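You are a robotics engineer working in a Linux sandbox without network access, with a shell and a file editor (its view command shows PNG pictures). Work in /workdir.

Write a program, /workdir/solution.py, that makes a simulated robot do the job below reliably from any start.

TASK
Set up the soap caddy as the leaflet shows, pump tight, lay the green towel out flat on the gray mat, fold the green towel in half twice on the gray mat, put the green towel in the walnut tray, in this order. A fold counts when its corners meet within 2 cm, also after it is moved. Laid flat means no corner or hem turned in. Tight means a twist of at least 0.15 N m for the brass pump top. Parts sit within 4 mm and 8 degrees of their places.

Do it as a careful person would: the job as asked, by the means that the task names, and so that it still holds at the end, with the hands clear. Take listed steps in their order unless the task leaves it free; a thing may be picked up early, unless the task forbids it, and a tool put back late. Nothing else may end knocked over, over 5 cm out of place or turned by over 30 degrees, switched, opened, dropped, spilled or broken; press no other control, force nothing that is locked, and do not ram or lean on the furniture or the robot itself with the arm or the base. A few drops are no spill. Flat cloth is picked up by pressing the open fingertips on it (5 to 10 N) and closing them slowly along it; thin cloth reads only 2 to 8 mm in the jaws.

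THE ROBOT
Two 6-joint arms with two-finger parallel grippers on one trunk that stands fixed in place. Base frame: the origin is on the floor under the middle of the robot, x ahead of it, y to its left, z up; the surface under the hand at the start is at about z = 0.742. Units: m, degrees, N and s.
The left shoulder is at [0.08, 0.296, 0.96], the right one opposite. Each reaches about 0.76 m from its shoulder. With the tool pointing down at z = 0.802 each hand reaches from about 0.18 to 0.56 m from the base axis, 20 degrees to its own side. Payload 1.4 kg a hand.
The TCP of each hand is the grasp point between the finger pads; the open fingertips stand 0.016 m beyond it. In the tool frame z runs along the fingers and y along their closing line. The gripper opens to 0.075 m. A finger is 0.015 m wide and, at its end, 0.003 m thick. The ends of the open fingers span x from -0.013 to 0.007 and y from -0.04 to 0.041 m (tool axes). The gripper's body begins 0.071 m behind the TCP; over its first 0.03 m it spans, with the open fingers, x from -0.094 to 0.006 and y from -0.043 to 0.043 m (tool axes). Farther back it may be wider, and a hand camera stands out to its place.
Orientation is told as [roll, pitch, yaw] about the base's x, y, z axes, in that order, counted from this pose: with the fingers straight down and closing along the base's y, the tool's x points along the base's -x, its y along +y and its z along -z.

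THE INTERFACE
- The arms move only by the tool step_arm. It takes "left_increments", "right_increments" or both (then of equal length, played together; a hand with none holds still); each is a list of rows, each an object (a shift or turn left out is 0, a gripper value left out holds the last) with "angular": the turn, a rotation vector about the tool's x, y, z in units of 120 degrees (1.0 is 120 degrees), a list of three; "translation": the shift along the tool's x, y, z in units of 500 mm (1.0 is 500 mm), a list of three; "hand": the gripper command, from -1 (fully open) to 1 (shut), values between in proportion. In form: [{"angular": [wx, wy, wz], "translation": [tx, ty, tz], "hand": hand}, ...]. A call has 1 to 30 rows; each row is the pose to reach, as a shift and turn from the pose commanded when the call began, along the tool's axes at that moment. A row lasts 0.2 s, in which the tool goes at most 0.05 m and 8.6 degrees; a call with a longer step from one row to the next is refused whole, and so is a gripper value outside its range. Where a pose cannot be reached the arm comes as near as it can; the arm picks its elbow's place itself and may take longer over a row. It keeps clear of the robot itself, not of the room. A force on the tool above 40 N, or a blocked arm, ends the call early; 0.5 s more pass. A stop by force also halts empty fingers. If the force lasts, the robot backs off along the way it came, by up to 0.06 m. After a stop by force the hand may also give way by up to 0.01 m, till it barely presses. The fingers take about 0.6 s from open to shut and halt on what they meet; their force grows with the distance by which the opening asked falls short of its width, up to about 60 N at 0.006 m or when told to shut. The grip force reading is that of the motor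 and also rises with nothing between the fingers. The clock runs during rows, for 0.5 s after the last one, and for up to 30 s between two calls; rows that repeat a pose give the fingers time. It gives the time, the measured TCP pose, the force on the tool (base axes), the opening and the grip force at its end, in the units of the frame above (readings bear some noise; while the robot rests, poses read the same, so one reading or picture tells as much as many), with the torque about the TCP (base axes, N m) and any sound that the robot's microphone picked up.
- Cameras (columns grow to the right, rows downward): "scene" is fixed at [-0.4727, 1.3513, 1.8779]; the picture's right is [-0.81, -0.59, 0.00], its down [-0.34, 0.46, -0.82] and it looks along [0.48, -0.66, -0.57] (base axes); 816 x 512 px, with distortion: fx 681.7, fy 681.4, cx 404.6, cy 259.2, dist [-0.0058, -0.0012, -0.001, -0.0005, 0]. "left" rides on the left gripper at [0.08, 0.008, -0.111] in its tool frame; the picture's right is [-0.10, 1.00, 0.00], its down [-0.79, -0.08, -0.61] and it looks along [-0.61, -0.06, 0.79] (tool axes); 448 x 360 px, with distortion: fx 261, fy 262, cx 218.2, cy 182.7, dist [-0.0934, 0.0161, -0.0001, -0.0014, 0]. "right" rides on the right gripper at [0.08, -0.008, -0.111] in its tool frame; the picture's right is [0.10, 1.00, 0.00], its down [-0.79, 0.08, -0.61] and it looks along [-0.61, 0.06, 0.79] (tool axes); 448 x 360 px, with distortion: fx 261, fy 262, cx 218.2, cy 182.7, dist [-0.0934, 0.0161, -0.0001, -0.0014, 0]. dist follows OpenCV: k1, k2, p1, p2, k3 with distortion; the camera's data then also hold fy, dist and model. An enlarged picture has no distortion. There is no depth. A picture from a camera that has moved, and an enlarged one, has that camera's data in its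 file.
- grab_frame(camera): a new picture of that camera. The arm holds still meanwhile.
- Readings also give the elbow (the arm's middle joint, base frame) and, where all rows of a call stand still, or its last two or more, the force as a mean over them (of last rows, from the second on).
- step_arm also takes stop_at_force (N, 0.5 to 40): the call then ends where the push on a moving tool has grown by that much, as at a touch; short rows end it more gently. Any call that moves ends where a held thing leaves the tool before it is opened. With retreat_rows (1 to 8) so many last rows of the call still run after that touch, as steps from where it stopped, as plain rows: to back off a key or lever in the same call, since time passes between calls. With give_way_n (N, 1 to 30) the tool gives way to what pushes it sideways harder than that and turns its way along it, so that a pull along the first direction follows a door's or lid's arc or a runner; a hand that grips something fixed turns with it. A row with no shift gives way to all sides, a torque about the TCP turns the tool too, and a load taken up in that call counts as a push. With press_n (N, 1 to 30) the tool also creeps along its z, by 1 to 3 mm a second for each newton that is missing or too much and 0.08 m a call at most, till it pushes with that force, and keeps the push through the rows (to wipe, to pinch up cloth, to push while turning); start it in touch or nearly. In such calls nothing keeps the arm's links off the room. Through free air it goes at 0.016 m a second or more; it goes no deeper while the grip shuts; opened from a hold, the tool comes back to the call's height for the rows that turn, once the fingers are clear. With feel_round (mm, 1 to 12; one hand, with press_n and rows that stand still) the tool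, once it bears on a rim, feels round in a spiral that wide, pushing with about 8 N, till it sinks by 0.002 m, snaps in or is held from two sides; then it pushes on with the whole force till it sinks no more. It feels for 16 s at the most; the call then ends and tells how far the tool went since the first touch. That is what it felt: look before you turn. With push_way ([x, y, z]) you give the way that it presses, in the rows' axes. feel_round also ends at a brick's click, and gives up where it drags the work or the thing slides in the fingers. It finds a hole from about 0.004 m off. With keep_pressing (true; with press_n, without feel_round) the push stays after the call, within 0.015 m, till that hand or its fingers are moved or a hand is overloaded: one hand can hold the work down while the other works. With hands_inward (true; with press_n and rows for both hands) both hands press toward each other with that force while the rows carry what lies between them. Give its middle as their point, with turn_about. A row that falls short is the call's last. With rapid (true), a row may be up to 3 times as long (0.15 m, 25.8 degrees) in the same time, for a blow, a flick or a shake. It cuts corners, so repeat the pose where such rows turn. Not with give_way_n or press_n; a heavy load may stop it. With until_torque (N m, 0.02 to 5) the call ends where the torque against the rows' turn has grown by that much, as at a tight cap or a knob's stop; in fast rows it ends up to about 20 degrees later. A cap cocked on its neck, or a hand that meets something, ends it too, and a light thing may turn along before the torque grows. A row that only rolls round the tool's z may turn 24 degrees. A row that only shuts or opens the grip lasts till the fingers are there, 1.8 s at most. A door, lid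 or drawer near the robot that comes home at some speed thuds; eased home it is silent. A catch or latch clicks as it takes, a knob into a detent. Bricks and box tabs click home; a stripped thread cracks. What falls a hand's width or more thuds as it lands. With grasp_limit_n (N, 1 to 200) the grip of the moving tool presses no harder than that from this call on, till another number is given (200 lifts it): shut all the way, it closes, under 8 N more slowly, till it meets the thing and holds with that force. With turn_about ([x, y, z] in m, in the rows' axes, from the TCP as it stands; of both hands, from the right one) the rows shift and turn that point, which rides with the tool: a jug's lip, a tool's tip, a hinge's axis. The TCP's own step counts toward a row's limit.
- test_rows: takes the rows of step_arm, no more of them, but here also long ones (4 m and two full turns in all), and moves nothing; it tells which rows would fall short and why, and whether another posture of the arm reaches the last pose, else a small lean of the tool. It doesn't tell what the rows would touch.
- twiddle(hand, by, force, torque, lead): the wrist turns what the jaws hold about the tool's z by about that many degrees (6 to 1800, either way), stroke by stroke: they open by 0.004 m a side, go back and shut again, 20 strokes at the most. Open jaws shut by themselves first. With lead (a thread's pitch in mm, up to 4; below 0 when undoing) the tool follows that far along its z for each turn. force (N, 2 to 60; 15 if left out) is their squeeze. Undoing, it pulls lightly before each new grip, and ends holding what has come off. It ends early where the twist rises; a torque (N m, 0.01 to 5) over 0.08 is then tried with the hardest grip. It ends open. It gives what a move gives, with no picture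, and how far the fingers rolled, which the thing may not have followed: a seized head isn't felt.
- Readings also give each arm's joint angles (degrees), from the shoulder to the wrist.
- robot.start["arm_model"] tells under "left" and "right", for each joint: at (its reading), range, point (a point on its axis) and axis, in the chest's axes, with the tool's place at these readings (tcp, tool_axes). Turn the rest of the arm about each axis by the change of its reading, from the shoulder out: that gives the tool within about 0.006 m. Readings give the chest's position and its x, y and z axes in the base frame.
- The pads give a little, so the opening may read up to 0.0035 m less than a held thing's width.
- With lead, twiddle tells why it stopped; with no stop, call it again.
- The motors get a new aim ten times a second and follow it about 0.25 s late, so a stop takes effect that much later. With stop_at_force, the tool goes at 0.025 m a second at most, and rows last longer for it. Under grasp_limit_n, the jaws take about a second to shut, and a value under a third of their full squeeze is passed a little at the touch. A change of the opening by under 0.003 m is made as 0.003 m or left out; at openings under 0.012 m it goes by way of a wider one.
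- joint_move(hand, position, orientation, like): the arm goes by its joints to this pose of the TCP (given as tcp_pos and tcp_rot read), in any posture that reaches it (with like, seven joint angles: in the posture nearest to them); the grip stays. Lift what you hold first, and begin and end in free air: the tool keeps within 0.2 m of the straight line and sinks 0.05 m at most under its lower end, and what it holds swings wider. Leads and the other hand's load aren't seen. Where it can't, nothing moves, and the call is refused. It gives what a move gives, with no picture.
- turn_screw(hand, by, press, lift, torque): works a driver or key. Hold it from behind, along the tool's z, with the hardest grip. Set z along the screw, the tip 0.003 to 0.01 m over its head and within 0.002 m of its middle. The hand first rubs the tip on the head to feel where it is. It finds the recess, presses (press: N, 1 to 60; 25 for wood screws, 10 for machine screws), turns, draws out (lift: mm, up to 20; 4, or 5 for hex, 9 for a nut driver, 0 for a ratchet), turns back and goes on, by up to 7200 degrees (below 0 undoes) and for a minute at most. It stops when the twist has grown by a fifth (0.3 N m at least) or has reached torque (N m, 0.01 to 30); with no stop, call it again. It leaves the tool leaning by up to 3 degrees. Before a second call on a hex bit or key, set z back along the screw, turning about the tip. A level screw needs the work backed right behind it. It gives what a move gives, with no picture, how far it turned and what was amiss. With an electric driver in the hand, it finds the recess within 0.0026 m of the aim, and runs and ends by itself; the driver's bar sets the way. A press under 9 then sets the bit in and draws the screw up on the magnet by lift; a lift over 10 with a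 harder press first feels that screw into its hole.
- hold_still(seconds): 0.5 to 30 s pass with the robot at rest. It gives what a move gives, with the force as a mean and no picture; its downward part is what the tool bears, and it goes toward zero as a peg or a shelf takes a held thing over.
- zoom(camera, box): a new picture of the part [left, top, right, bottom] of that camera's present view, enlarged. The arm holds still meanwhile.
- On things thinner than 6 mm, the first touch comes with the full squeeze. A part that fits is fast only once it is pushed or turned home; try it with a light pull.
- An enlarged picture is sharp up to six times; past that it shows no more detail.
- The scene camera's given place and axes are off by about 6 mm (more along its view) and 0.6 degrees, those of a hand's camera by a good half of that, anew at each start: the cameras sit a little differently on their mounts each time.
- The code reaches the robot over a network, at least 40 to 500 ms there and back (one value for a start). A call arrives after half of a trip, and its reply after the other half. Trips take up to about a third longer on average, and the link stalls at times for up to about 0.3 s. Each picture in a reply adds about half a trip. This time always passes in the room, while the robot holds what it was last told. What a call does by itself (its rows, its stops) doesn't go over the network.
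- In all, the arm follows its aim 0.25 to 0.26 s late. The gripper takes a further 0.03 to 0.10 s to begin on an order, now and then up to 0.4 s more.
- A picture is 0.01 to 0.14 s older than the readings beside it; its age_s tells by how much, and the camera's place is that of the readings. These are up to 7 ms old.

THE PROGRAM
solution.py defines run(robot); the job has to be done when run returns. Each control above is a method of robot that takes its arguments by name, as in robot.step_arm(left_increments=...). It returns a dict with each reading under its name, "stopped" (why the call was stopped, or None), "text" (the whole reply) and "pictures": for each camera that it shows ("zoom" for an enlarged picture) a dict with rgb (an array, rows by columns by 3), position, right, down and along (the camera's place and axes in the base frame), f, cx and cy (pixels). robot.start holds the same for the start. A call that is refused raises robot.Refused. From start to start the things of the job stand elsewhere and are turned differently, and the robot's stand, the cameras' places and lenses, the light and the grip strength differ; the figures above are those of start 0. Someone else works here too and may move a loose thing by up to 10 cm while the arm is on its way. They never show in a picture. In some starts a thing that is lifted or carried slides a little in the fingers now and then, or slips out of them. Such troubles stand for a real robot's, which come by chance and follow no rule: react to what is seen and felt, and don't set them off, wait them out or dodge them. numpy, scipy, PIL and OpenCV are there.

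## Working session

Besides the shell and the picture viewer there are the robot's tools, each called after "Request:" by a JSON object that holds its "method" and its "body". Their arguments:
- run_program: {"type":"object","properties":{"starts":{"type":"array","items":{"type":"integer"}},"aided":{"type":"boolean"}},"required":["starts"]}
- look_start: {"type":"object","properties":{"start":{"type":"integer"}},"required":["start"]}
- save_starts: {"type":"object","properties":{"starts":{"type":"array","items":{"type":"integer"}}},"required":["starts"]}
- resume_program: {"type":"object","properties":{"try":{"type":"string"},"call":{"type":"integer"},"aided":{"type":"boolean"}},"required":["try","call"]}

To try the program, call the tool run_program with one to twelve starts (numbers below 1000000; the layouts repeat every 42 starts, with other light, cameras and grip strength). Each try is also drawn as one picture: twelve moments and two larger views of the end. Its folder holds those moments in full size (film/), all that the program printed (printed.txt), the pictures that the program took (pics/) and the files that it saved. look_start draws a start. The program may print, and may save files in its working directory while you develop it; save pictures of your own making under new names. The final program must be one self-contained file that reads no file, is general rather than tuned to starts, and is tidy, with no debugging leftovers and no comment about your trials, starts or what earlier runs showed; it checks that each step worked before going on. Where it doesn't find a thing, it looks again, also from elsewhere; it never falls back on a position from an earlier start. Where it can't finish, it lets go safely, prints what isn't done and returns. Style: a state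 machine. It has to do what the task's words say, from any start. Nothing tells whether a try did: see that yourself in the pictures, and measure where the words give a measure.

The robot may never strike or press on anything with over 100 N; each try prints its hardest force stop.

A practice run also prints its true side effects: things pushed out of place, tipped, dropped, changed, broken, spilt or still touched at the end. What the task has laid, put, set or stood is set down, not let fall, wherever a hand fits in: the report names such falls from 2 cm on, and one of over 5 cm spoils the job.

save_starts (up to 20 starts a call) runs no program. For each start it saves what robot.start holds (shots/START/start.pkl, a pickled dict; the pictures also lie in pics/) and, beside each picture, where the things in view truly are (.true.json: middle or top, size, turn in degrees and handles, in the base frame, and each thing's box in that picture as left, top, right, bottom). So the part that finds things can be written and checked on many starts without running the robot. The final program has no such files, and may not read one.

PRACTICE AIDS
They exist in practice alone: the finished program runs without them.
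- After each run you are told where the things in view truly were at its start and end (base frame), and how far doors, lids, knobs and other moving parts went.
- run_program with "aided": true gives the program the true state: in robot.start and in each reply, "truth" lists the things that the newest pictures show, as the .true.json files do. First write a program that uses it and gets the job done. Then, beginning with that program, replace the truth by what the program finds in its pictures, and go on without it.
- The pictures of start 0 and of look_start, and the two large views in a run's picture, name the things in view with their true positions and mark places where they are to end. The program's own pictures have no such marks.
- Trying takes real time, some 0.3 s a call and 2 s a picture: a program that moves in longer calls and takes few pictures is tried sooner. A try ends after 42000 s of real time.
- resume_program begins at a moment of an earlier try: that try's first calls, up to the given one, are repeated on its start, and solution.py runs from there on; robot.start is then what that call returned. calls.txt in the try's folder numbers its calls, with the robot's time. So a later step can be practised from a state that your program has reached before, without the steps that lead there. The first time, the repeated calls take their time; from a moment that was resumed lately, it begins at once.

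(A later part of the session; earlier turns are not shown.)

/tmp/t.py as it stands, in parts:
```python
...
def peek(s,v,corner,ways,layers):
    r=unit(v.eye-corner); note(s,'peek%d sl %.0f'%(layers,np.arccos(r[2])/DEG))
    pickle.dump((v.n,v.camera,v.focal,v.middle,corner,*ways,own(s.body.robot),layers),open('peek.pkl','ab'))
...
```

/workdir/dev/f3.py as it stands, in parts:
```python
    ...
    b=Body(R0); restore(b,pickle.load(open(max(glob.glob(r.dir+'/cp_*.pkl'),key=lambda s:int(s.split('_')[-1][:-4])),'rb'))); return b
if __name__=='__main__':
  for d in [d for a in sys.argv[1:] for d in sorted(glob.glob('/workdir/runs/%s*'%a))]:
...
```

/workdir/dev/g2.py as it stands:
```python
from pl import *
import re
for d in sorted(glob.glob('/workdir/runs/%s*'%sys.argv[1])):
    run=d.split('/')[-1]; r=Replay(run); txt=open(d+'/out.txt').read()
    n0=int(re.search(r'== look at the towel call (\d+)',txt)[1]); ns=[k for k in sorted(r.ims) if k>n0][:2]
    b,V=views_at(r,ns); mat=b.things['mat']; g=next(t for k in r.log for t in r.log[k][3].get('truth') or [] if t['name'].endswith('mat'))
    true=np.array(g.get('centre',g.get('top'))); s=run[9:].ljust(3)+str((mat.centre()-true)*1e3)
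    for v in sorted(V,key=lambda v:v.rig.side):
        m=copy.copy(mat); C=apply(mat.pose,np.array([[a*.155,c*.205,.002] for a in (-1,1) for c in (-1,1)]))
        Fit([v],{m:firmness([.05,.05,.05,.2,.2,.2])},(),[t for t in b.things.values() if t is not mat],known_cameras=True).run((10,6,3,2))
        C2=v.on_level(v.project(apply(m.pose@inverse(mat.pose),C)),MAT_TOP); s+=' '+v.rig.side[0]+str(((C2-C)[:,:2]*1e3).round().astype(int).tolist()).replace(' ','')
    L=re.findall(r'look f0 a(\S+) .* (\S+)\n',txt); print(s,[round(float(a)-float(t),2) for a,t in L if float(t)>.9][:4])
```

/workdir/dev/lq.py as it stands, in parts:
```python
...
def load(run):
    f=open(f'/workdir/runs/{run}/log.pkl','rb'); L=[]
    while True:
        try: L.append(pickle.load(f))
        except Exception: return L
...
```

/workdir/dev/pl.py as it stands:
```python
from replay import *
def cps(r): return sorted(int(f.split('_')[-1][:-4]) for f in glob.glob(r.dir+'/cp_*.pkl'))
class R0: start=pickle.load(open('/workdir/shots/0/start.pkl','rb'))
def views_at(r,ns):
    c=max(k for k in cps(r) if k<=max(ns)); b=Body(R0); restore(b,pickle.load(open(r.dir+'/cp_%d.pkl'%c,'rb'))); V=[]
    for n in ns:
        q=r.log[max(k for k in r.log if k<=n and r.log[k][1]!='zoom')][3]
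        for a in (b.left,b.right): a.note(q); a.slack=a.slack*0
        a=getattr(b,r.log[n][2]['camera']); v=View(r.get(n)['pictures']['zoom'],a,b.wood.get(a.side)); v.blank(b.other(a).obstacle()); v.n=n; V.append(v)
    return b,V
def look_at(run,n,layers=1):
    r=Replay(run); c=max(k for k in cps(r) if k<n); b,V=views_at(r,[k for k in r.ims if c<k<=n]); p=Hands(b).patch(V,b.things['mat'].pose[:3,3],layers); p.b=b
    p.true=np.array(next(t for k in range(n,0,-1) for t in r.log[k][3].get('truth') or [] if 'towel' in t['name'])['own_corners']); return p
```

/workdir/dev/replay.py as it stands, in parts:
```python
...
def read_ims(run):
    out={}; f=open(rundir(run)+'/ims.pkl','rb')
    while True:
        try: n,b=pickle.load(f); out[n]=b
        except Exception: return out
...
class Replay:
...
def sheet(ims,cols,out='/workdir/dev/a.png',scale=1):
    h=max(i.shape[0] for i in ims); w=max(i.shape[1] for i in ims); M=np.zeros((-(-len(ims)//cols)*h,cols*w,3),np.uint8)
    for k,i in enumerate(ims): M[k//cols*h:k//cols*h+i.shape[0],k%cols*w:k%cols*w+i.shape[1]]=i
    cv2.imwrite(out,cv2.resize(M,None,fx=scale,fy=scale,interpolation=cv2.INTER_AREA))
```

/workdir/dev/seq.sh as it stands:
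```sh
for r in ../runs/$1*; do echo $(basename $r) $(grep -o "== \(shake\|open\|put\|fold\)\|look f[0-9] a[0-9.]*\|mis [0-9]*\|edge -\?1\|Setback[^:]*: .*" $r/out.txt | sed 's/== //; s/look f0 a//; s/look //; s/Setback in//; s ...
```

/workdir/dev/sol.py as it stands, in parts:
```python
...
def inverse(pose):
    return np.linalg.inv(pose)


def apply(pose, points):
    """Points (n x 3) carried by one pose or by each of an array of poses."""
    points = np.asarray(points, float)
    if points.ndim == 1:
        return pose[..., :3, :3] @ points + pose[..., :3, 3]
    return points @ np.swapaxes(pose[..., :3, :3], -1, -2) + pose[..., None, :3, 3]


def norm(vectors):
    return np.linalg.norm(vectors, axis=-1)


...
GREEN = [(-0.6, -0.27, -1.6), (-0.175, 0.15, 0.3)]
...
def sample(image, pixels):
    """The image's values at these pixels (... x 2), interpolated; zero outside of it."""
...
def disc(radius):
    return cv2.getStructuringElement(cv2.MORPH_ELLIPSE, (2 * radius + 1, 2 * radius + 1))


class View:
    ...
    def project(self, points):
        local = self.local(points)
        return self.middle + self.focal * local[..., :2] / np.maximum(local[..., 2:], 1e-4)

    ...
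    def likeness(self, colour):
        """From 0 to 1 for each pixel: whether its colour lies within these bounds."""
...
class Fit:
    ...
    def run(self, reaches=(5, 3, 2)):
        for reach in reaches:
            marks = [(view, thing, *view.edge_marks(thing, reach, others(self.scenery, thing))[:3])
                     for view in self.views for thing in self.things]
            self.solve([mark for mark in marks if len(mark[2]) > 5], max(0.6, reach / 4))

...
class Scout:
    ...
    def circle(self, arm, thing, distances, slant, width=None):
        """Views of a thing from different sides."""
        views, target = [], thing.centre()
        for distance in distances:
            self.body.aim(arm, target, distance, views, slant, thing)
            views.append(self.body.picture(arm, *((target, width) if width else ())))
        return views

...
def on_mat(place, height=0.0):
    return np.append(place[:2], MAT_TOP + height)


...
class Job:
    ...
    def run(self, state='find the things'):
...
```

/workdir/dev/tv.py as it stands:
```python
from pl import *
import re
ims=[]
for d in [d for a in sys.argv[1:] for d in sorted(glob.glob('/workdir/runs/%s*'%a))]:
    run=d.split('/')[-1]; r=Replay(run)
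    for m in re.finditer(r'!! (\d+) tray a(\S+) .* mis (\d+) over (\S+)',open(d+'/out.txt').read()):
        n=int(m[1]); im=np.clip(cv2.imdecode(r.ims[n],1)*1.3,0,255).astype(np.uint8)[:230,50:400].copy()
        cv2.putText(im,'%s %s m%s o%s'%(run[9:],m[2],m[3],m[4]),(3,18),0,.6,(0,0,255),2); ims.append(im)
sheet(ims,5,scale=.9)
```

Request:
{"method": "run_program", "body": {"starts": [11,86,103,87,85,114,116,90,105,102,121,92], "aided": true}}

```text
start 11: the program ran to its end; ended at 463 s after 236 calls; force stops 0; side effects: none; picture: runs/058_start11/film.png
truly, at the start (base frame, m): square soap bottle middle [0.358, 0.628, 0.785], turned 11.0 degrees; votive candle middle [0.301, 0.439, 0.765], turned -65.0 degrees; soap dish middle [0.307, 0.554, 0.749], turned -1.0 degrees; guest soap middle [0.319, 0.368, 0.751], turned -10.0 degrees; brass pump top middle [0.479, 0.624, 0.755], turned 40.0 degrees; green towel middle [0.613, -0.298, 0.758], its own corners [[0.58, -0.21, 0.743], [0.562, -0.32, 0.743], [0.584, -0.387, 0.762], [0.64, -0.189, 0.743]], 34% lying open; gray mat top [0.455, 0.105, 0.742], turned -90.0 degrees; walnut tray top [0.376, -0.259, 0.746], turned -88.0 degrees; marble soap caddy middle [0.45, 0.41, 0.751], turned -90.0 degrees; pump stand middle [0.499, 0.533, 0.76], turned -90.0 degrees; walnut tray middle [0.376, -0.259, 0.751], turned -88.0 degrees
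truly, at the end (base frame, m): square soap bottle middle [0.358, 0.628, 0.785], turned 11.0 degrees; votive candle middle [0.301, 0.439, 0.765], turned -65.0 degrees; soap dish middle [0.307, 0.554, 0.749], turned -1.0 degrees; guest soap middle [0.319, 0.368, 0.751], turned -10.0 degrees; brass pump top middle [0.479, 0.624, 0.755], turned 40.0 degrees; green towel middle [0.379, -0.262, 0.758], its own corners [[0.421, -0.171, 0.762], [0.43, -0.165, 0.757], [0.43, -0.165, 0.749], [0.429, -0.182, 0.767]], 26% lying open; gray mat top [0.455, 0.105, 0.742], turned -90.0 degrees; walnut tray top [0.376, -0.259, 0.746], turned -88.0 degrees; walnut tray middle [0.376, -0.259, 0.751], turned -88.0 degrees; marble soap caddy middle [0.45, 0.41, 0.751], turned -90.0 degrees; pump stand middle [0.499, 0.533, 0.76], turned -90.0 degrees
All done

start 86: the program ran to its end; ended at 365 s after 210 calls; force stops 0; side effects: none; picture: runs/058_start86/film.png
truly, at the start (base frame, m): square soap bottle middle [0.558, 0.449, 0.785], turned -113.0 degrees; votive candle middle [0.386, 0.5, 0.765], turned 49.0 degrees; soap dish middle [0.296, 0.512, 0.749], turned -178.0 degrees; guest soap middle [0.265, 0.345, 0.751], turned 9.0 degrees; brass pump top middle [0.537, 0.58, 0.755], turned -14.0 degrees; green towel middle [0.565, -0.304, 0.76], its own corners [[0.577, -0.208, 0.743], [0.514, -0.298, 0.743], [0.47, -0.414, 0.761], [0.648, -0.229, 0.743]], 36% lying open; gray mat top [0.405, 0.055, 0.742], turned -90.0 degrees; walnut tray top [0.352, -0.334, 0.746], turned -107.0 degrees; marble soap caddy middle [0.4, 0.36, 0.751], turned -90.0 degrees; walnut tray middle [0.352, -0.334, 0.751], turned -107.0 degrees; pump stand middle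 [0.474, 0.529, 0.76], turned -98.0 degrees
truly, at the end (base frame, m): square soap bottle middle [0.558, 0.449, 0.785], turned -113.0 degrees; votive candle middle [0.386, 0.5, 0.765], turned 49.0 degrees; soap dish middle [0.296, 0.512, 0.749], turned -178.0 degrees; guest soap middle [0.265, 0.345, 0.751], turned 9.0 degrees; brass pump top middle [0.537, 0.58, 0.755], turned -14.0 degrees; green towel middle [0.352, -0.341, 0.758], its own corners [[0.428, -0.269, 0.755], [0.433, -0.267, 0.764], [0.433, -0.284, 0.768], [0.428, -0.269, 0.749]], 27% lying open; gray mat top [0.405, 0.055, 0.742], turned -90.0 degrees; walnut tray top [0.352, -0.334, 0.746], turned -107.0 degrees; walnut tray middle [0.352, -0.334, 0.751], turned -107.0 degrees; marble soap caddy middle [0.4, 0.36, 0.751], turned -90.0 degrees; pump stand middle [0.474, 0.529, 0.76], turned -98.0 degrees; soap caddy leaflet middle [0.728, 0.231, 0.873], turned -96.0 degrees
All done

start 103: the program ran to its end; ended at 434 s after 225 calls; force stops 0; side effects: none; picture: runs/058_start103/film.png
truly, at the start (base frame, m): square soap bottle middle [0.176, 0.631, 0.785], turned 9.0 degrees; votive candle middle [0.294, 0.575, 0.765], turned 88.0 degrees; soap dish middle [0.206, 0.536, 0.749], turned 12.0 degrees; guest soap middle [0.236, 0.412, 0.751], turned 1.0 degrees; brass pump top middle [0.351, 0.57, 0.759], turned -7.0 degrees; green towel middle [0.53, -0.187, 0.762], its own corners [[0.528, -0.093, 0.743], [0.472, -0.185, 0.743], [0.465, -0.245, 0.766], [0.588, -0.112, 0.743]], 33% lying open; gray mat top [0.355, 0.155, 0.742], turned -90.0 degrees; walnut tray top [0.294, -0.233, 0.746], turned -74.0 degrees; marble soap caddy middle [0.35, 0.46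, 0.751], turned -90.0 degrees; pump stand middle [0.399, 0.583, 0.76], turned -90.0 degrees; walnut tray middle [0.294, -0.233, 0.751], turned -74.0 degrees
truly, at the end (base frame, m): square soap bottle middle [0.176, 0.631, 0.785], turned 9.0 degrees; votive candle middle [0.294, 0.575, 0.765], turned 88.0 degrees; soap dish middle [0.206, 0.536, 0.749], turned 12.0 degrees; guest soap middle [0.236, 0.412, 0.751], turned 1.0 degrees; brass pump top middle [0.351, 0.57, 0.759], turned -7.0 degrees; green towel middle [0.309, -0.235, 0.759], its own corners [[0.334, -0.132, 0.755], [0.335, -0.131, 0.76], [0.343, -0.142, 0.766], [0.334, -0.134, 0.749]], 26% lying open; gray mat top [0.355, 0.155, 0.742], turned -90.0 degrees; walnut tray top [0.294, -0.233, 0.746], turned -74.0 degrees; walnut tray middle [0.294, -0.233, 0.751], turned -74.0 degrees; marble soap caddy middle [0.35, 0.46, 0.751], turned -90.0 degrees; pump stand middle [0.399, 0.583, 0.76], turned -90.0 degrees; soap caddy leaflet middle [0.695, 0.258, 0.873], turned -90.0 degrees
All done

start 87: the program ran to its end; ended at 1018 s after 494 calls; force stops 0; side effects: none; picture: runs/058_start87/film.png
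truly, at the start (base frame, m): square soap bottle middle [0.317, 0.604, 0.785], turned -43.0 degrees; votive candle middle [0.236, 0.513, 0.765], turned -90.0 degrees; soap dish middle [0.413, 0.559, 0.749], turned -70.0 degrees; guest soap middle [0.205, 0.641, 0.751], turned 151.0 degrees; brass pump top middle [0.533, 0.527, 0.784], turned -17.0 degrees; green towel middle [0.538, -0.296, 0.76], its own corners [[0.531, -0.191, 0.743], [0.48, -0.298, 0.743], [0.46, -0.419, 0.774], [0.618, -0.216, 0.745]], 38% lying open; gray mat top [0.355, 0.105, 0.742], turned -90.0 degrees; marble soap caddy middle [0.35, 0.41, 0.751], turned -90.0 degrees; walnut tray middle [0.301, -0.278, 0.751], turned -105.0 degrees; pump stand middle [0.524, 0.53, 0.76], turned -107.0 degrees; soap caddy leaflet middle [0.664, 0.21, 0.873], turned -77.0 degrees
truly, at the end (base frame, m): square soap bottle middle [0.317, 0.604, 0.785], turned -43.0 degrees; votive candle middle [0.236, 0.513, 0.765], turned -90.0 degrees; soap dish middle [0.413, 0.559, 0.749], turned -70.0 degrees; guest soap middle [0.205, 0.641, 0.751], turned 151.0 degrees; brass pump top middle [0.533, 0.527, 0.784], turned -17.0 degrees; green towel middle [0.319, -0.27, 0.759], its own corners [[0.383, -0.19, 0.76], [0.383, -0.19, 0.755], [0.385, -0.191, 0.749], [0.389, -0.204, 0.768]], 26% lying open; walnut tray top [0.301, -0.278, 0.746], turned -105.0 degrees; walnut tray middle [0.301, -0.278, 0.751], turned -105.0 degrees; marble soap caddy middle [0.35, 0.41, 0.751], turned -90.0 degrees; soap caddy leaflet middle [0.664, 0.21, 0.873], turned -77.0 degrees; pump stand middle [0.524, 0.53, 0.76], turned -107.0 degrees
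All done

start 85: the program ran to its end; ended at 431 s after 244 calls; force stops 0; side effects: none; picture: runs/058_start85/film.png
truly, at the start (base frame, m): square soap bottle middle [0.24, 0.562, 0.785], turned -21.0 degrees; votive candle middle [0.496, 0.535, 0.765], turned 24.0 degrees; soap dish middle [0.223, 0.466, 0.749], turned -1.0 degrees; guest soap middle [0.225, 0.319, 0.751], turned -9.0 degrees; brass pump top middle [0.388, 0.576, 0.755], turned 40.0 degrees; green towel middle [0.541, -0.3, 0.759], its own corners [[0.568, -0.215, 0.743], [0.485, -0.288, 0.743], [0.476, -0.343, 0.78], [0.636, -0.223, 0.743]], 33% lying open; gray mat top [0.355, 0.055, 0.742], turned -90.0 degrees; walnut tray top [0.27, -0.325, 0.746], turned -97.0 degrees; pump stand middle [0.399, 0.483, 0.76], turned -90.0 degrees; marble soap caddy middle [0.35, 0.36, 0.751], turned -90.0 degrees; walnut tray middle [0.27, -0.325, 0.751], turned -97.0 degrees
truly, at the end (base frame, m): square soap bottle middle [0.24, 0.562, 0.785], turned -21.0 degrees; votive candle middle [0.496, 0.535, 0.765], turned 24.0 degrees; soap dish middle [0.223, 0.466, 0.749], turned -1.0 degrees; guest soap middle [0.225, 0.319, 0.751], turned -9.0 degrees; brass pump top middle [0.388, 0.576, 0.755], turned 40.0 degrees; green towel middle [0.273, -0.334, 0.758], its own corners [[0.343, -0.254, 0.754], [0.346, -0.253, 0.764], [0.346, -0.267, 0.767], [0.343, -0.256, 0.749]], 27% lying open; gray mat top [0.355, 0.055, 0.742], turned -90.0 degrees; walnut tray middle [0.27, -0.325, 0.751], turned -97.0 degrees; marble soap caddy middle [0.35, 0.36, 0.751], turned -90.0 degrees; pump stand middle [0.399, 0.483, 0.76], turned -90.0 degrees; soap caddy leaflet middle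 [0.659, 0.269, 0.873], turned -82.0 degrees
All done

start 114: the program ran to its end; ended at 426 s after 228 calls; force stops 0; side effects: none; picture: runs/058_start114/film.png
truly, at the start (base frame, m): square soap bottle middle [0.461, 0.659, 0.785], turned -119.0 degrees; votive candle middle [0.306, 0.636, 0.765], turned -6.0 degrees; soap dish middle [0.315, 0.554, 0.749], turned 0.0 degrees; guest soap middle [0.308, 0.441, 0.751], turned -32.0 degrees; brass pump top middle [0.6, 0.509, 0.755], turned 55.0 degrees; green towel middle [0.595, -0.207, 0.757], its own corners [[0.562, -0.124, 0.746], [0.517, -0.233, 0.743], [0.583, -0.356, 0.743], [0.702, -0.163, 0.743]], 41% lying open; gray mat top [0.455, 0.155, 0.742], turned -90.0 degrees; walnut tray top [0.424, -0.212, 0.746], turned -92.0 degrees; walnut tray middle [0.424, -0.212, 0.751], turned -92.0 degrees; marble soap caddy middle [0.45, 0.46, 0.751], turned -90.0 degrees; pump stand middle [0.499, 0.583, 0.76], turned -90.0 degrees
truly, at the end (base frame, m): square soap bottle middle [0.461, 0.659, 0.785], turned -119.0 degrees; votive candle middle [0.306, 0.636, 0.765], turned -6.0 degrees; soap dish middle [0.315, 0.554, 0.749], turned 0.0 degrees; guest soap middle [0.308, 0.441, 0.751], turned -32.0 degrees; brass pump top middle [0.6, 0.509, 0.755], turned 55.0 degrees; green towel middle [0.435, -0.206, 0.758], its own corners [[0.487, -0.129, 0.768], [0.499, -0.121, 0.749], [0.499, -0.121, 0.755], [0.489, -0.114, 0.763]], 27% lying open; gray mat top [0.455, 0.155, 0.742], turned -90.0 degrees; walnut tray top [0.423, -0.213, 0.746], turned -92.0 degrees; walnut tray middle [0.423, -0.213, 0.751], turned -92.0 degrees; marble soap caddy middle [0.45, 0.46, 0.751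], turned -90.0 degrees; pump stand middle [0.499, 0.583, 0.76], turned -90.0 degrees
All done

start 116: the program ran to its end; ended at 384 s after 215 calls; force stops 0; side effects: none; picture: runs/058_start116/film.png
truly, at the start (base frame, m): square soap bottle middle [0.292, 0.58, 0.785], turned 96.0 degrees; votive candle middle [0.413, 0.565, 0.765], turned -151.0 degrees; soap dish middle [0.332, 0.482, 0.749], turned 8.0 degrees; guest soap middle [0.31, 0.33, 0.751], turned 15.0 degrees; brass pump top middle [0.609, 0.504, 0.755], turned 75.0 degrees; green towel middle [0.622, -0.305, 0.759], its own corners [[0.647, -0.226, 0.743], [0.568, -0.295, 0.743], [0.542, -0.355, 0.761], [0.727, -0.235, 0.743]], 32% lying open; gray mat top [0.455, 0.055, 0.742], turned -90.0 degrees; walnut tray top [0.385, -0.319, 0.746], turned -75.0 degrees; pump stand middle [0.499, 0.483, 0.76], turned -90.0 degrees; marble soap caddy middle [0.45, 0.36, 0.751], turned -90.0 degrees; walnut tray middle [0.385, -0.319, 0.751], turned -75.0 degrees
truly, at the end (base frame, m): square soap bottle middle [0.292, 0.58, 0.785], turned 96.0 degrees; votive candle middle [0.413, 0.565, 0.765], turned -151.0 degrees; soap dish middle [0.332, 0.482, 0.749], turned 8.0 degrees; guest soap middle [0.31, 0.33, 0.751], turned 15.0 degrees; brass pump top middle [0.609, 0.504, 0.755], turned 75.0 degrees; green towel middle [0.384, -0.327, 0.759], its own corners [[0.426, -0.239, 0.754], [0.434, -0.223, 0.76], [0.44, -0.24, 0.764], [0.423, -0.24, 0.749]], 28% lying open; gray mat top [0.455, 0.055, 0.742], turned -90.0 degrees; walnut tray top [0.384, -0.324, 0.746], turned -76.0 degrees; walnut tray middle [0.384, -0.324, 0.751], turned -76.0 degrees; marble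 soap caddy middle [0.45, 0.36, 0.751], turned -90.0 degrees; pump stand middle [0.499, 0.483, 0.76], turned -90.0 degrees
All done

start 90: the program ran to its end; ended at 750 s after 362 calls; force stops 0; side effects: none; picture: runs/058_start90/film.png
truly, at the start (base frame, m): square soap bottle middle [0.59, 0.431, 0.785], turned 78.0 degrees; votive candle middle [0.354, 0.499, 0.765], turned -143.0 degrees; soap dish middle [0.449, 0.487, 0.749], turned -90.0 degrees; guest soap middle [0.304, 0.243, 0.751], turned 4.0 degrees; brass pump top middle [0.604, 0.356, 0.755], turned 89.0 degrees; green towel middle [0.676, -0.356, 0.758], its own corners [[0.65, -0.27, 0.743], [0.625, -0.376, 0.743], [0.637, -0.465, 0.767], [0.745, -0.248, 0.743]], 34% lying open; gray mat top [0.455, -0.045, 0.742], turned -90.0 degrees; walnut tray top [0.397, -0.414, 0.746], turned -88.0 degrees; pump stand middle [0.499, 0.383, 0.76], turned -90.0 degrees; marble soap caddy middle [0.45, 0.26, 0.751], turned -90.0 degrees; walnut tray middle [0.397, -0.414, 0.751], turned -88.0 degrees
truly, at the end (base frame, m): square soap bottle middle [0.59, 0.431, 0.785], turned 78.0 degrees; votive candle middle [0.354, 0.499, 0.765], turned -143.0 degrees; soap dish middle [0.449, 0.487, 0.749], turned -90.0 degrees; guest soap middle [0.304, 0.243, 0.751], turned 4.0 degrees; brass pump top middle [0.604, 0.356, 0.755], turned 89.0 degrees; green towel middle [0.406, -0.423, 0.758], its own corners [[0.471, -0.341, 0.755], [0.476, -0.339, 0.764], [0.476, -0.352, 0.767], [0.47, -0.341, 0.749]], 26% lying open; gray mat top [0.455, -0.045, 0.742], turned -90.0 degrees; walnut tray top [0.397, -0.414, 0.746], turned -88.0 degrees; marble soap caddy middle [0.45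, 0.26, 0.751], turned -90.0 degrees; walnut tray middle [0.397, -0.414, 0.751], turned -88.0 degrees; pump stand middle [0.499, 0.383, 0.76], turned -90.0 degrees
All done

start 105: the program ran to its end; ended at 493 s after 267 calls; force stops 0; side effects: none; picture: runs/058_start105/film.png
truly, at the start (base frame, m): square soap bottle middle [0.692, 0.431, 0.785], turned 5.0 degrees; votive candle middle [0.384, 0.33, 0.765], turned -102.0 degrees; soap dish middle [0.362, 0.415, 0.749], turned -8.0 degrees; guest soap middle [0.358, 0.251, 0.751], turned 3.0 degrees; brass pump top middle [0.47, 0.453, 0.755], turned -52.0 degrees; green towel middle [0.63, -0.358, 0.758], its own corners [[0.615, -0.262, 0.743], [0.58, -0.37, 0.743], [0.583, -0.458, 0.763], [0.69, -0.251, 0.743]], 34% lying open; gray mat top [0.505, 0.005, 0.742], turned -90.0 degrees; walnut tray top [0.421, -0.377, 0.746], turned -98.0 degrees; pump stand middle [0.549, 0.433, 0.76], turned -90.0 degrees; marble soap caddy middle [0.5, 0.31, 0.751], turned -90.0 degrees; walnut tray middle [0.421, -0.377, 0.751], turned -98.0 degrees
truly, at the end (base frame, m): square soap bottle middle [0.692, 0.431, 0.785], turned 5.0 degrees; votive candle middle [0.384, 0.33, 0.765], turned -102.0 degrees; soap dish middle [0.362, 0.415, 0.749], turned -8.0 degrees; guest soap middle [0.358, 0.251, 0.751], turned 3.0 degrees; brass pump top middle [0.47, 0.453, 0.755], turned -52.0 degrees; green towel middle [0.432, -0.391, 0.758], its own corners [[0.511, -0.332, 0.767], [0.512, -0.319, 0.749], [0.511, -0.321, 0.755], [0.513, -0.319, 0.763]], 26% lying open; gray mat top [0.505, 0.005, 0.742], turned -90.0 degrees; walnut tray top [0.428, -0.381, 0.746], turned -100.0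 degrees; walnut tray middle [0.428, -0.381, 0.751], turned -100.0 degrees; marble soap caddy middle [0.5, 0.31, 0.751], turned -90.0 degrees; pump stand middle [0.549, 0.433, 0.76], turned -90.0 degrees
All done

start 102: the program ran to its end; ended at 489 s after 234 calls; force stops 0; side effects: none; picture: runs/058_start102/film.png
truly, at the start (base frame, m): square soap bottle middle [0.585, 0.305, 0.785], turned 82.0 degrees; votive candle middle [0.371, 0.324, 0.765], turned 12.0 degrees; soap dish middle [0.268, 0.3, 0.749], turned 11.0 degrees; guest soap middle [0.262, 0.396, 0.751], turned -85.0 degrees; brass pump top middle [0.583, 0.416, 0.755], turned 161.0 degrees; green towel middle [0.57, -0.463, 0.759], its own corners [[0.603, -0.379, 0.743], [0.515, -0.45, 0.743], [0.497, -0.51, 0.767], [0.677, -0.404, 0.743]], 32% lying open; gray mat top [0.405, -0.095, 0.742], turned -90.0 degrees; walnut tray top [0.319, -0.463, 0.746], turned -85.0 degrees; pump stand middle [0.449, 0.333, 0.76], turned -90.0 degrees; marble soap caddy middle [0.4, 0.21, 0.751], turned -90.0 degrees; walnut tray middle [0.319, -0.463, 0.751], turned -85.0 degrees
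truly, at the end (base frame, m): square soap bottle middle [0.585, 0.305, 0.785], turned 82.0 degrees; votive candle middle [0.371, 0.324, 0.765], turned 12.0 degrees; soap dish middle [0.268, 0.3, 0.749], turned 11.0 degrees; guest soap middle [0.262, 0.396, 0.751], turned -85.0 degrees; brass pump top middle [0.583, 0.416, 0.755], turned 161.0 degrees; green towel middle [0.317, -0.474, 0.758], its own corners [[0.369, -0.379, 0.76], [0.371, -0.383, 0.755], [0.372, -0.384, 0.749], [0.374, -0.393, 0.77]], 26% lying open; gray mat top [0.405, -0.095, 0.742], turned -90.0 degrees; walnut tray top [0.319, -0.463, 0.746], turned -85.0 degrees; marble soap caddy middle [0.4, 0.21, 0.751], turned -90.0 degrees; pump stand middle [0.449, 0.333, 0.76], turned -90.0 degrees; walnut tray middle [0.319, -0.463, 0.751], turned -85.0 degrees
All done

start 121: the program ran to its end; ended at 416 s after 217 calls; force stops 0; side effects: none; picture: runs/058_start121/film.png
truly, at the start (base frame, m): square soap bottle middle [0.382, 0.474, 0.785], turned -42.0 degrees; votive candle middle [0.285, 0.478, 0.765], turned -137.0 degrees; soap dish middle [0.218, 0.355, 0.749], turned 17.0 degrees; guest soap middle [0.21, 0.214, 0.751], turned -9.0 degrees; brass pump top middle [0.441, 0.374, 0.755], turned 131.0 degrees; green towel middle [0.54, -0.435, 0.761], its own corners [[0.538, -0.345, 0.743], [0.488, -0.442, 0.743], [0.477, -0.514, 0.763], [0.616, -0.349, 0.743]], 33% lying open; gray mat top [0.355, -0.045, 0.742], turned -90.0 degrees; walnut tray top [0.263, -0.415, 0.746], turned -86.0 degrees; pump stand middle [0.399, 0.383, 0.76], turned -90.0 degrees; marble soap caddy middle [0.35, 0.26, 0.751], turned -90.0 degrees; walnut tray middle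 [0.263, -0.415, 0.751], turned -86.0 degrees
truly, at the end (base frame, m): square soap bottle middle [0.382, 0.474, 0.785], turned -42.0 degrees; votive candle middle [0.285, 0.478, 0.765], turned -137.0 degrees; soap dish middle [0.218, 0.355, 0.749], turned 17.0 degrees; guest soap middle [0.21, 0.214, 0.751], turned -9.0 degrees; brass pump top middle [0.441, 0.374, 0.755], turned 131.0 degrees; green towel middle [0.266, -0.412, 0.758], its own corners [[0.325, -0.32, 0.754], [0.313, -0.317, 0.763], [0.316, -0.337, 0.77], [0.325, -0.322, 0.749]], 27% lying open; gray mat top [0.355, -0.045, 0.742], turned -90.0 degrees; walnut tray top [0.263, -0.415, 0.746], turned -86.0 degrees; marble soap caddy middle [0.35, 0.26, 0.751], turned -90.0 degrees; pump stand middle [0.399, 0.383, 0.76], turned -90.0 degrees; walnut tray middle [0.263, -0.415, 0.751], turned -86.0 degrees; soap caddy leaflet middle [0.624, 0.228, 0.873], turned -91.0 degrees
All done

start 92: the program ran to its end; ended at 389 s after 227 calls; force stops 0; side effects: none; picture: runs/058_start92/film.png
truly, at the start (base frame, m): square soap bottle middle [0.229, 0.538, 0.785], turned 28.0 degrees; votive candle middle [0.473, 0.274, 0.765], turned 50.0 degrees; soap dish middle [0.22, 0.403, 0.749], turned 9.0 degrees; guest soap middle [0.22, 0.306, 0.751], turned -3.0 degrees; brass pump top middle [0.513, 0.38, 0.755], turned -4.0 degrees; green towel middle [0.505, -0.375, 0.759], its own corners [[0.527, -0.296, 0.743], [0.451, -0.368, 0.743], [0.441, -0.436, 0.769], [0.601, -0.3, 0.743]], 31% lying open; gray mat top [0.355, 0.005, 0.742], turned -90.0 degrees; walnut tray top [0.29, -0.381, 0.746], turned -78.0 degrees; pump stand middle [0.399, 0.433, 0.76],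 turned -90.0 degrees; walnut tray middle [0.29, -0.381, 0.751], turned -78.0 degrees; marble soap caddy middle [0.35, 0.31, 0.751], turned -90.0 degrees
truly, at the end (base frame, m): square soap bottle middle [0.229, 0.538, 0.785], turned 28.0 degrees; votive candle middle [0.473, 0.274, 0.765], turned 50.0 degrees; soap dish middle [0.22, 0.403, 0.749], turned 9.0 degrees; guest soap middle [0.22, 0.306, 0.751], turned -3.0 degrees; brass pump top middle [0.513, 0.38, 0.755], turned -4.0 degrees; green towel middle [0.295, -0.387, 0.758], its own corners [[0.325, -0.282, 0.76], [0.328, -0.288, 0.755], [0.325, -0.289, 0.749], [0.332, -0.293, 0.768]], 26% lying open; gray mat top [0.355, 0.005, 0.742], turned -90.0 degrees; walnut tray top [0.29, -0.381, 0.746], turned -78.0 degrees; marble soap caddy middle [0.35, 0.31, 0.751], turned -90.0 degrees; walnut tray middle [0.29, -0.381, 0.751], turned -78.0 degrees; pump stand middle [0.399, 0.433, 0.76], turned -90.0 degrees; soap caddy leaflet middle [0.667, 0.19, 0.873], turned -94.0 degrees
All done
```

```bash
cd /workdir/dev; export OMP_NUM_THREADS=1; cp -r src src_058; cat > res.sh <<'E'
for r in ../runs/$1*; do echo ${r##*start} $(grep -h "look f[12]\|!! [0-9]* tray" $r/out.txt | sed "s/.*!! [0-9]* //; s/look //; s/ a[0-9.]* \[.*\] mis / m/; s/ over / o/; s/ c0//; s/\. /,/g; s/\.\]/]/g; s/ //g; s/out//; s/far//; s/spread/=/; s/at\[/@[/"); done
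E
sh res.sh 058; sh seq.sh 058 | sed 's/ fold f1.*//; s/058_start//'; python g2.py 058
```

```text
102 f1m8o-9[[-1,4],[1,3]] f2m9o-27[-1,2,7,-9][1,-0,-1,0]=16 traym10o-14@[-4,-12][1,2,6,-8][1,-0,-2,2]=15
103 f1m7o11[[1,3],[-7,4]] f2m12o5[1,5,5,-10][-3,-2,0,4]=16 traym7o-0@[15,-2][2,3,4,-9][-2,-1,-0,4]=14
105 f1m7o-15[[-1,1],[1,7]] f2m7o-27[2,3,5,-10][1,-0,1,-1]=14 traym7o-16@[3,-10][4,2,4,-9][-1,-1,0,2]=13
11 f1m5o-15[[1,1],[4,6]] f2m10o-66[7,7,1,-15][2,3,-5,0]=23 traym8o-11@[3,-5][5,5,1,-11][3,3,-6,0]=17
114 f1m5o-20[[1,4],[3,8]] f2m8o-70c4[-1,3,10,-11][6,6,-3,-10]=22 traym8o-7@[11,7][0,0,7,-8][6,6,-4,-7]=15
116 f1m5o-21[[3,5],[-4,5]] f2m11o-58c8[-4,-1,12,-8][-6,-4,5,5]=20 traym11o-12@[-1,-0][-3,-3,12,-6][-8,-5,5,9]=20
121 f1m5o-4[[0,5],[-2,11]] f2m8o-9[-1,4,8,-12][7,7,-3,-11]=25 traym13o-17@[2,6][2,4,7,-13][5,5,-6,-5]=20
85 f1m6o-18[[0,4],[0,7]] f2m6o-17[0,4,5,-10][-1,-1,1,2]=15 traym7o-15@[2,-9][1,3,5,-9][-2,-2,1,3]=14
86 f1m8o-15[[2,0],[0,4]] f2m8o-30[2,2,7,-11][-3,-2,3,2]=18 traym8o-11@[1,-9][3,3,6,-11][-3,-3,1,5]=17
87 f1m3o-10[[0,2],[0,9]] f2m30o25c476[-97,35,37,25][65,-24,-25,-16]=162 f1m4o-12[[-2,3],[1,5]] f2m9o-14[5,8,4,-16][-0,-2,-1,3]=24 traym10o2@[16,10][3,4,4,-10][-0,-2,-2,5]=15
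90 f1m5o-18[[2,4],[2,5]] f2m7o-70[-0,4,6,-10][-3,-1,3,2]=16 traym7o-8@[9,-10][2,2,4,-8][-3,-2,2,4]=13
92 f1m7o-13[[2,1],[2,6]] f2m8o-17[-2,-1,8,-6][-3,1,0,3]=14 traym8o-10@[2,-6][-0,-0,6,-6][-3,0,-1,3]=13
102 0.26 m128 S 0.59 m133 O 0.98 m11
103 0.27 m128 S 0.61 m92 O 0.96 m14
105 0.28 m124 S 0.56 m76 O 0.98 m11
11 0.27 m122 S 0.60 m88 O 0.97 m12
114 0.33 m121 S 0.51 m107 O 0.97 m12
116 0.26 m133 S 0.47 m86 O 0.97 m15
121 0.27 m122 S 0.56 m90 O 0.98 m12
85 0.27 m121 S 0.60 m80 O 0.98 m12 F 1.00 m9
86 0.30 m116 S 0.57 m86 O 0.97 m11
87 0.31 m115 S 0.56 m73 O 0.95 m17 B 0.95 m15 F 0.97 m11
90 0.27 m123 S 0.37 m96 S 0.54 m96 O 0.97 m10
92 0.25 m132 S 0.68 m109 O 0.97 m12
102[ 0.4 -0.9 -1. ] l[[-1,0],[-1,0],[-3,2],[-3,0]] r[[-1,0],[1,0],[-1,-2],[2,-1]] [0.0]
103[-1.4 -0.6 -1. ] l[[3,1],[0,2],[2,4],[0,4]] r[[0,1],[0,1],[1,1],[1,2]] [0.0]
105[ 3.   0.3 -1. ] l[[-1,1],[0,1],[-2,2],[-2,1]] r[[0,0],[-1,-1],[2,1],[-1,1]] [0.01]
11 [ 0.5 -0.4 -1. ] l[[0,-2],[0,-1],[-1,0],[-1,-1]] r[[-1,1],[-2,-1],[0,1],[-2,1]] [0.01]
114[ 1.3 -1.8 -1. ] l[[3,0],[0,1],[2,4],[-2,3]] r[[-3,3],[-3,5],[-4,4],[-2,6]] [0.0]
116[-0.8 -2.7 -1. ] l[[-2,0],[0,0],[-2,-1],[1,-1]] r[[1,0],[4,1],[1,-2],[6,0]] [0.02]
121[-2.  -1.9 -1. ] l[[-4,-2],[-2,-1],[-4,-2],[-3,-3]] r[[-1,1],[-3,0],[-1,2],[-3,1]] [0.01]
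85 [ 0.  -1.8 -1. ] l[[0,0],[-1,0],[-1,1],[-1,0]] r[[0,1],[0,2],[0,1],[2,3]] [0.02, 0.03]
86 [-0.7 -2.4 -1. ] l[[0,-2],[-1,0],[0,0],[0,0]] r[[-1,1],[-2,1],[-1,3],[-3,2]] [0.01]
87 [-0.5 -0.9 -1. ] l[[0,-3],[0,-1],[1,-3],[0,-1]] r[[0,1],[1,1],[0,1],[2,2]] [0.0, -0.01, -0.01, -0.01]
90 [ 2.8 -0.5 -1. ] l[[0,-1],[0,-1],[0,0],[-1,0]] r[[1,1],[-1,1],[2,3],[0,4]] [0.01]
92 [ 1.8 -0.7 -1. ] l[[-3,-2],[-2,-1],[-3,-2],[-2,-2]] r[[0,2],[0,2],[-1,1],[1,2]] [0.01]
```

```bash
cd /workdir/dev; export OMP_NUM_THREADS=1; sed -i 's/sheet(ims,5,scale=.9)/sheet(ims,6,scale=.75)/' tv.py; python tv.py 058; sed -n '/== fold/,$p' ../runs/058_start87/out.txt | grep -v "^   \[" | sed -n 12,24p | cut -c1-220; for s in 87 103 114 11; do sed -n '/== put/,$p' ../runs/058_start$s/out.txt | grep "poise\|pinched r" | tr '\n' ' '; echo; done
```

```text
-- 213 peek2 sl 23 [[122,179,11],[113,-171,20],[113,-180,4],[122,177,3]] 0.52
== look at the towel call 213 t=404 cpu=56
!! 221 look f1 a1.01 [360. 133.] mis 3 over -10 c0 [[0, 2], [0, 9]]
== fold the towel call 221 t=416 cpu=61
poise left [430.  -71.8 742. ] 3.9 [  0. -20.]
 drift left [-7. -2.  0.]
 pinched left 0.006 [17.3 -8.   7. ]
-- 229 pinched 76.6 [[118,155,10],[118,-196,22],[129,-204,4],[119,152,3]] 0.52
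 course left [0. 0.]-- 231 near [[117,154,10],[120,38,67],[178,-16,1],[118,151,3]] 0.37
 course left [0. 0.] course left [0. 0.]-- 233 over [[117,154,8],[126,94,41],[189,9,1],[118,152,3]] 0.35
== look at the towel call 235 t=451 cpu=62
!! 243 look f2 a1.18 [225. 168.] mis 30 over 25 c476 out [-97.  35.  37.  25.] far [ 65. -24. -25. -16.] spread 162
== shake the towel out call 243 t=460 cpu=66
poise right [427.7 102.7 742. ] 0.4 [  3.7 -15. ]  pinched right 0.0122 [19.3 25.6 -1. ] 
poise right [445.3  88.6 742. ] 0.6 [  4.9 -20. ]  pinched right 0.0113 [14.5 16.   4.7] 
poise right [440.   82.2 742. ] 0.3 [  2.5 -10. ]  pinched right 0.0138 [11.6 19.4 -0.5] 
poise right [436.   93.8 742. ] 0.5 [ -1.3 -15. ]  pinched right 0.0131 [ 6.9 13.5  2. ] 
```

View /workdir/dev/a.png

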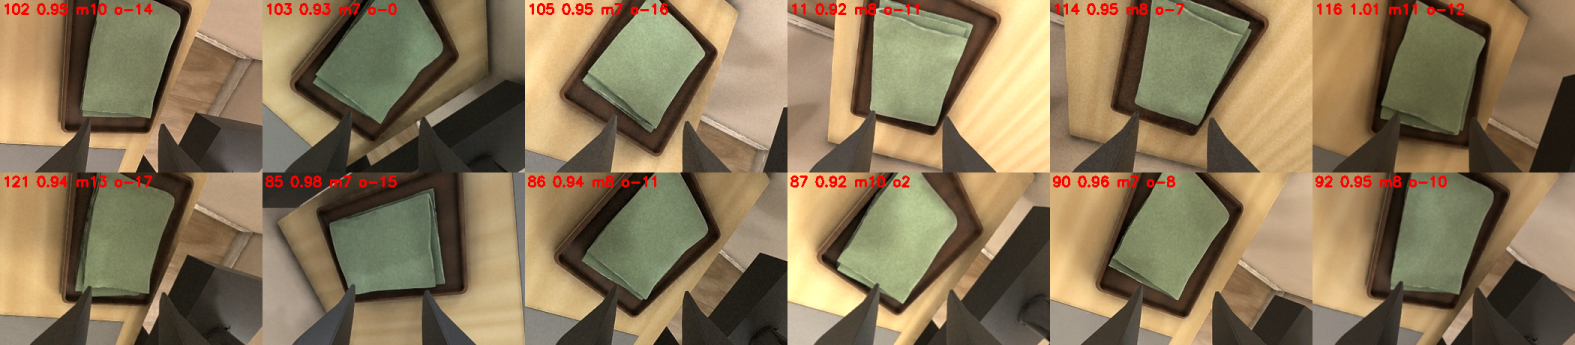

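```bash
cd /workdir/dev; export OMP_NUM_THREADS=1
cat > pk.py <<'E'
from replay import *
def peeks(*pats):
    out=[]
    for d in [d for pat in pats for d in sorted(glob.glob(f'/workdir/runs/{pat}*'))]:
        if not os.path.exists(d+'/peek.pkl'): continue
        f=open(d+'/peek.pkl','rb'); ims=read_ims(d.split('/')[-1])
        while True:
            try: n,cam,foc,mid,corner,on,ac,own,layers=pickle.load(f)
            except EOFError: break
            own=own[np.argsort(norm(own-corner))[:layers]]
            out.append(SimpleNamespace(run=d.split('/')[-1],n=n,cam=cam,f=foc,mid=mid,corner=corner,on=on,ac=ac,own=own[np.argsort(own[:,2])],layers=layers,bgr=cv2.imdecode(ims[n],1)))
    return out
def proj(p,P): l=apply(inverse(p.cam),P); return p.mid+p.f*l[...,:2]/l[...,2:]
def tile(p,text=''):
    c=.00035; a,b=np.meshgrid(np.arange(-.05,.022,c),np.arange(.018,-.045,-c)); o=on_mat(p.corner,.005*p.layers)
    im=np.clip(sample(p.bgr.astype(np.float32),proj(p,o+a[...,None]*p.on+b[...,None]*p.ac))*1.4,0,255).astype(np.uint8).copy()
    for q,col in zip(p.own,((0,0,255),(0,255,255),(255,255,0),(255,0,255))): cv2.circle(im,(int(((q-o)@p.on+.05)/c),int((.018-(q-o)@p.ac)/c)),2,col,-1)
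    cv2.putText(im,p.run[9:]+' '+text,(3,14),0,.45,(0,0,255),1); return im
if __name__=='__main__': sheet([tile(p) for p in peeks(*sys.argv[2:]) if p.layers==int(sys.argv[1])][:24],8)
E
python pk.py 2 058; cp a.png b.png; python pk.py 4 058
```

```text
(no output)
```

View /workdir/dev/a.png

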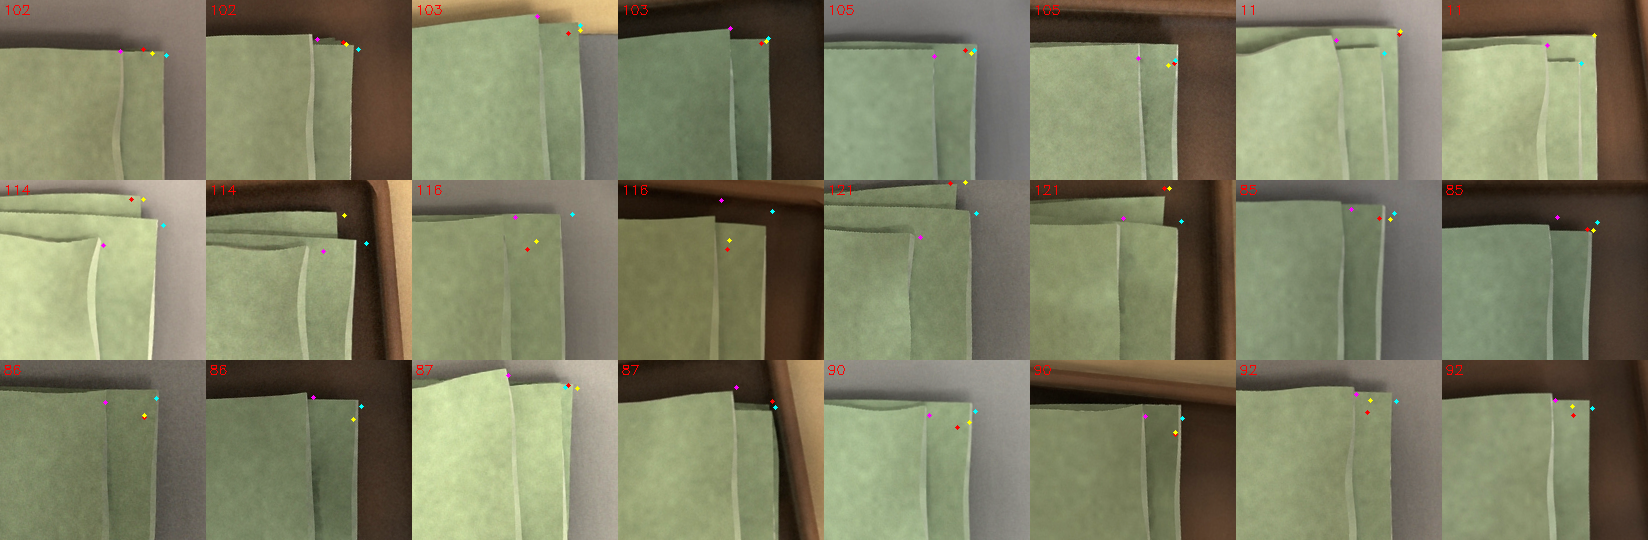

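View /workdir/dev/b.png

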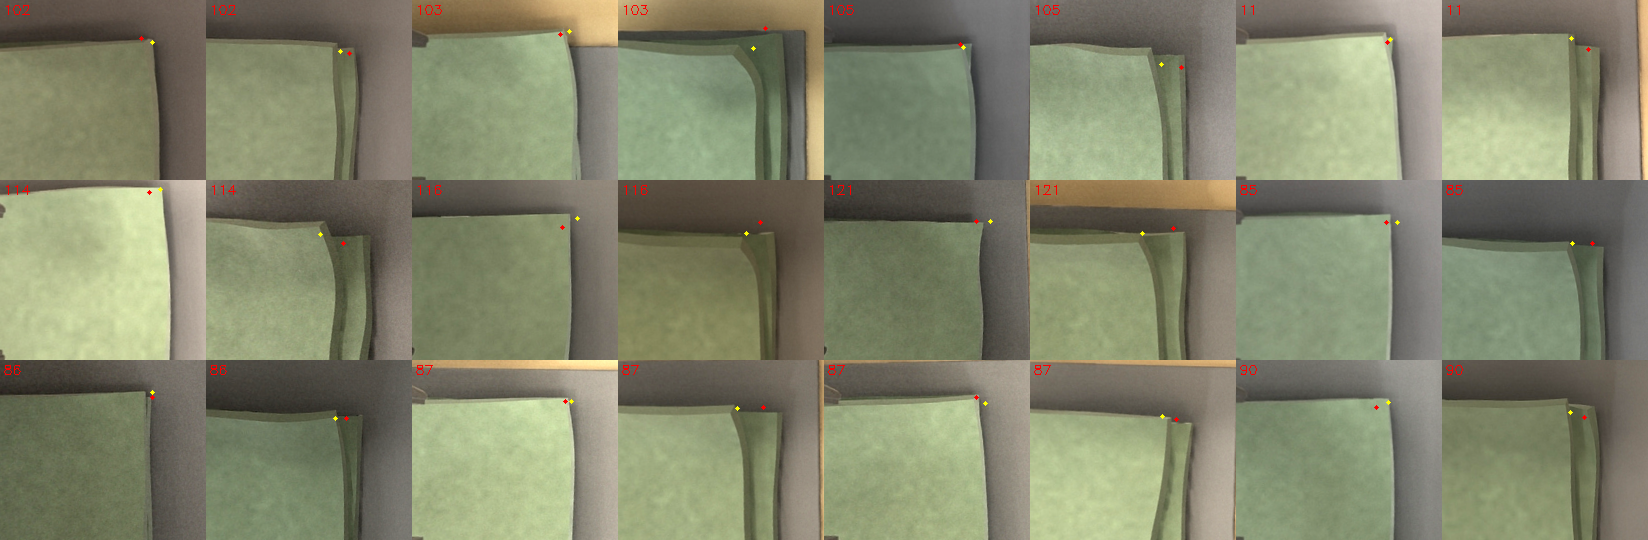

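```bash
cd /workdir/dev; export OMP_NUM_THREADS=1; cat > g7.py <<'E'
from pk import *
from pl import views_at
P=peeks('058'); RP={}
for p in P: p.v=views_at(RP.setdefault(p.run,Replay(p.run)),[p.n])[1][0]
pickle.dump(P,open('/tmp/P.pkl','wb'))
E
python g7.py; cat > g8.py <<'E'
from pk import *
P=pickle.load(open('/tmp/P.pkl','rb'))
def layer_corners(view,corner,ways,layers,k=3.,s1=1.,s2=2.,r=8):
    steps=np.arange(-0.05,0.025,0.0005)
    points=on_mat(corner,0.005*layers)+steps[:,None,None]*ways[0]+steps[:,None]*ways[1]
    pixels=view.project(points)
    green=sample(view.likeness(GREEN),pixels)>.5
    slope=np.hypot(*[cv2.GaussianBlur(g,(0,0),sx,sigmaY=sy) for g,(sx,sy) in zip(np.gradient(np.log(sample(view.rgb.mean(-1),pixels)+4)),((s2,s1),(s1,s2)))])
    out=[]
    for m in (green,green&(slope<k*np.median(slope[green]))):
        m=cv2.morphologyEx(np.uint8(m),cv2.MORPH_OPEN,disc(r))
        ring=max(cv2.findContours(m,cv2.RETR_EXTERNAL,cv2.CHAIN_APPROX_NONE)[0],key=cv2.contourArea)[:,0]
        out.append(points[tuple(ring[ring.sum(1).argmax()][::-1])])
    return out
def true(p): return cdist(p.own[:,:2],p.own[:,:2]).max()
if __name__=='__main__':
  for k,s1,s2,r in [(3,1,2,4),(3.5,1,3,4),(4,.6,3,4),(3.5,.6,3,6),(4,.6,5,6),(5,.6,3,6),(4,.6,3,2),(4.5,.6,3,8)]:
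    s=''
    for L in (2,4):
        e=np.array([norm(np.subtract(*layer_corners(p.v,p.corner,(p.on,p.ac),L,k,s1,s2,r)))-true(p) for p in P if p.layers==L])*1e3
        s+=' L%d %.1f sd %.1f [%.0f %.0f]'%(L,np.median(e),e.std(),e.min(),e.max())
    print(k,s1,s2,r,s,e.round().astype(int))
E
python g8.py
```

```text
3 1 2 4  L2 3.0 sd 3.8 [-4 10] L4 0.3 sd 7.4 [-21 3] [ -1   2  -1   1 -13   2 -21 -15   2   3 -19  -1   1   0   1   1   0   1   0  -1 -15   2 -12   2]
3.5 1 3 4  L2 3.1 sd 3.9 [-4 10] L4 0.3 sd 8.3 [-23 3] [ -1   2  -1   2 -13   1 -21 -15   2   3 -19  -1   1   0   1   1   0   1 -23   0 -15   2 -13   2]
4 0.6 3 4  L2 3.0 sd 4.0 [-4 10] L4 0.4 sd 6.7 [-21 3] [ -1   2  -1   2 -13   1 -21   1   1   3 -19  -2   0   0   0   1   0   1  -1  -1   0   2 -13   2]
3.5 0.6 3 6  L2 2.4 sd 3.9 [-4 9] L4 1.0 sd 4.1 [-19 3] [  0   1  -1   2   1   1   1   1   2   3 -19  -2   1   0   0   1   1   1   0   1   1   1  -1   1]
4 0.6 5 6  L2 2.2 sd 3.9 [-4 9] L4 1.0 sd 4.2 [-19 4] [  0   2   0   0   1   1   2   2   2   4 -19  -2   1   0   0   1   1   1   1   3   1   1   0   1]
5 0.6 3 6  L2 2.0 sd 3.8 [-4 9] L4 -0.0 sd 7.6 [-21 3] [ -1   1 -15 -12 -13   1 -17  -7   2   3 -19  -2   0   0   0   0   1   1 -21   1   0   1 -13   1]
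4 0.6 3 2  L2 3.2 sd 4.1 [-4 10] L4 0.4 sd 7.2 [-21 3] [ -1   2  -1   2 -13   1 -21 -16   1   3 -20  -2   0   0   1   1   1   2   0  -1   1   1 -13   2]
4.5 0.6 3 8  L2 0.6 sd 3.9 [-5 8] L4 0.4 sd 6.4 [-20 4] [ -1   1  -1   0   1   0 -16  -7   2   4 -19  -2   1   0   0   0   0   1 -20   1   0   2  -2   1]
```

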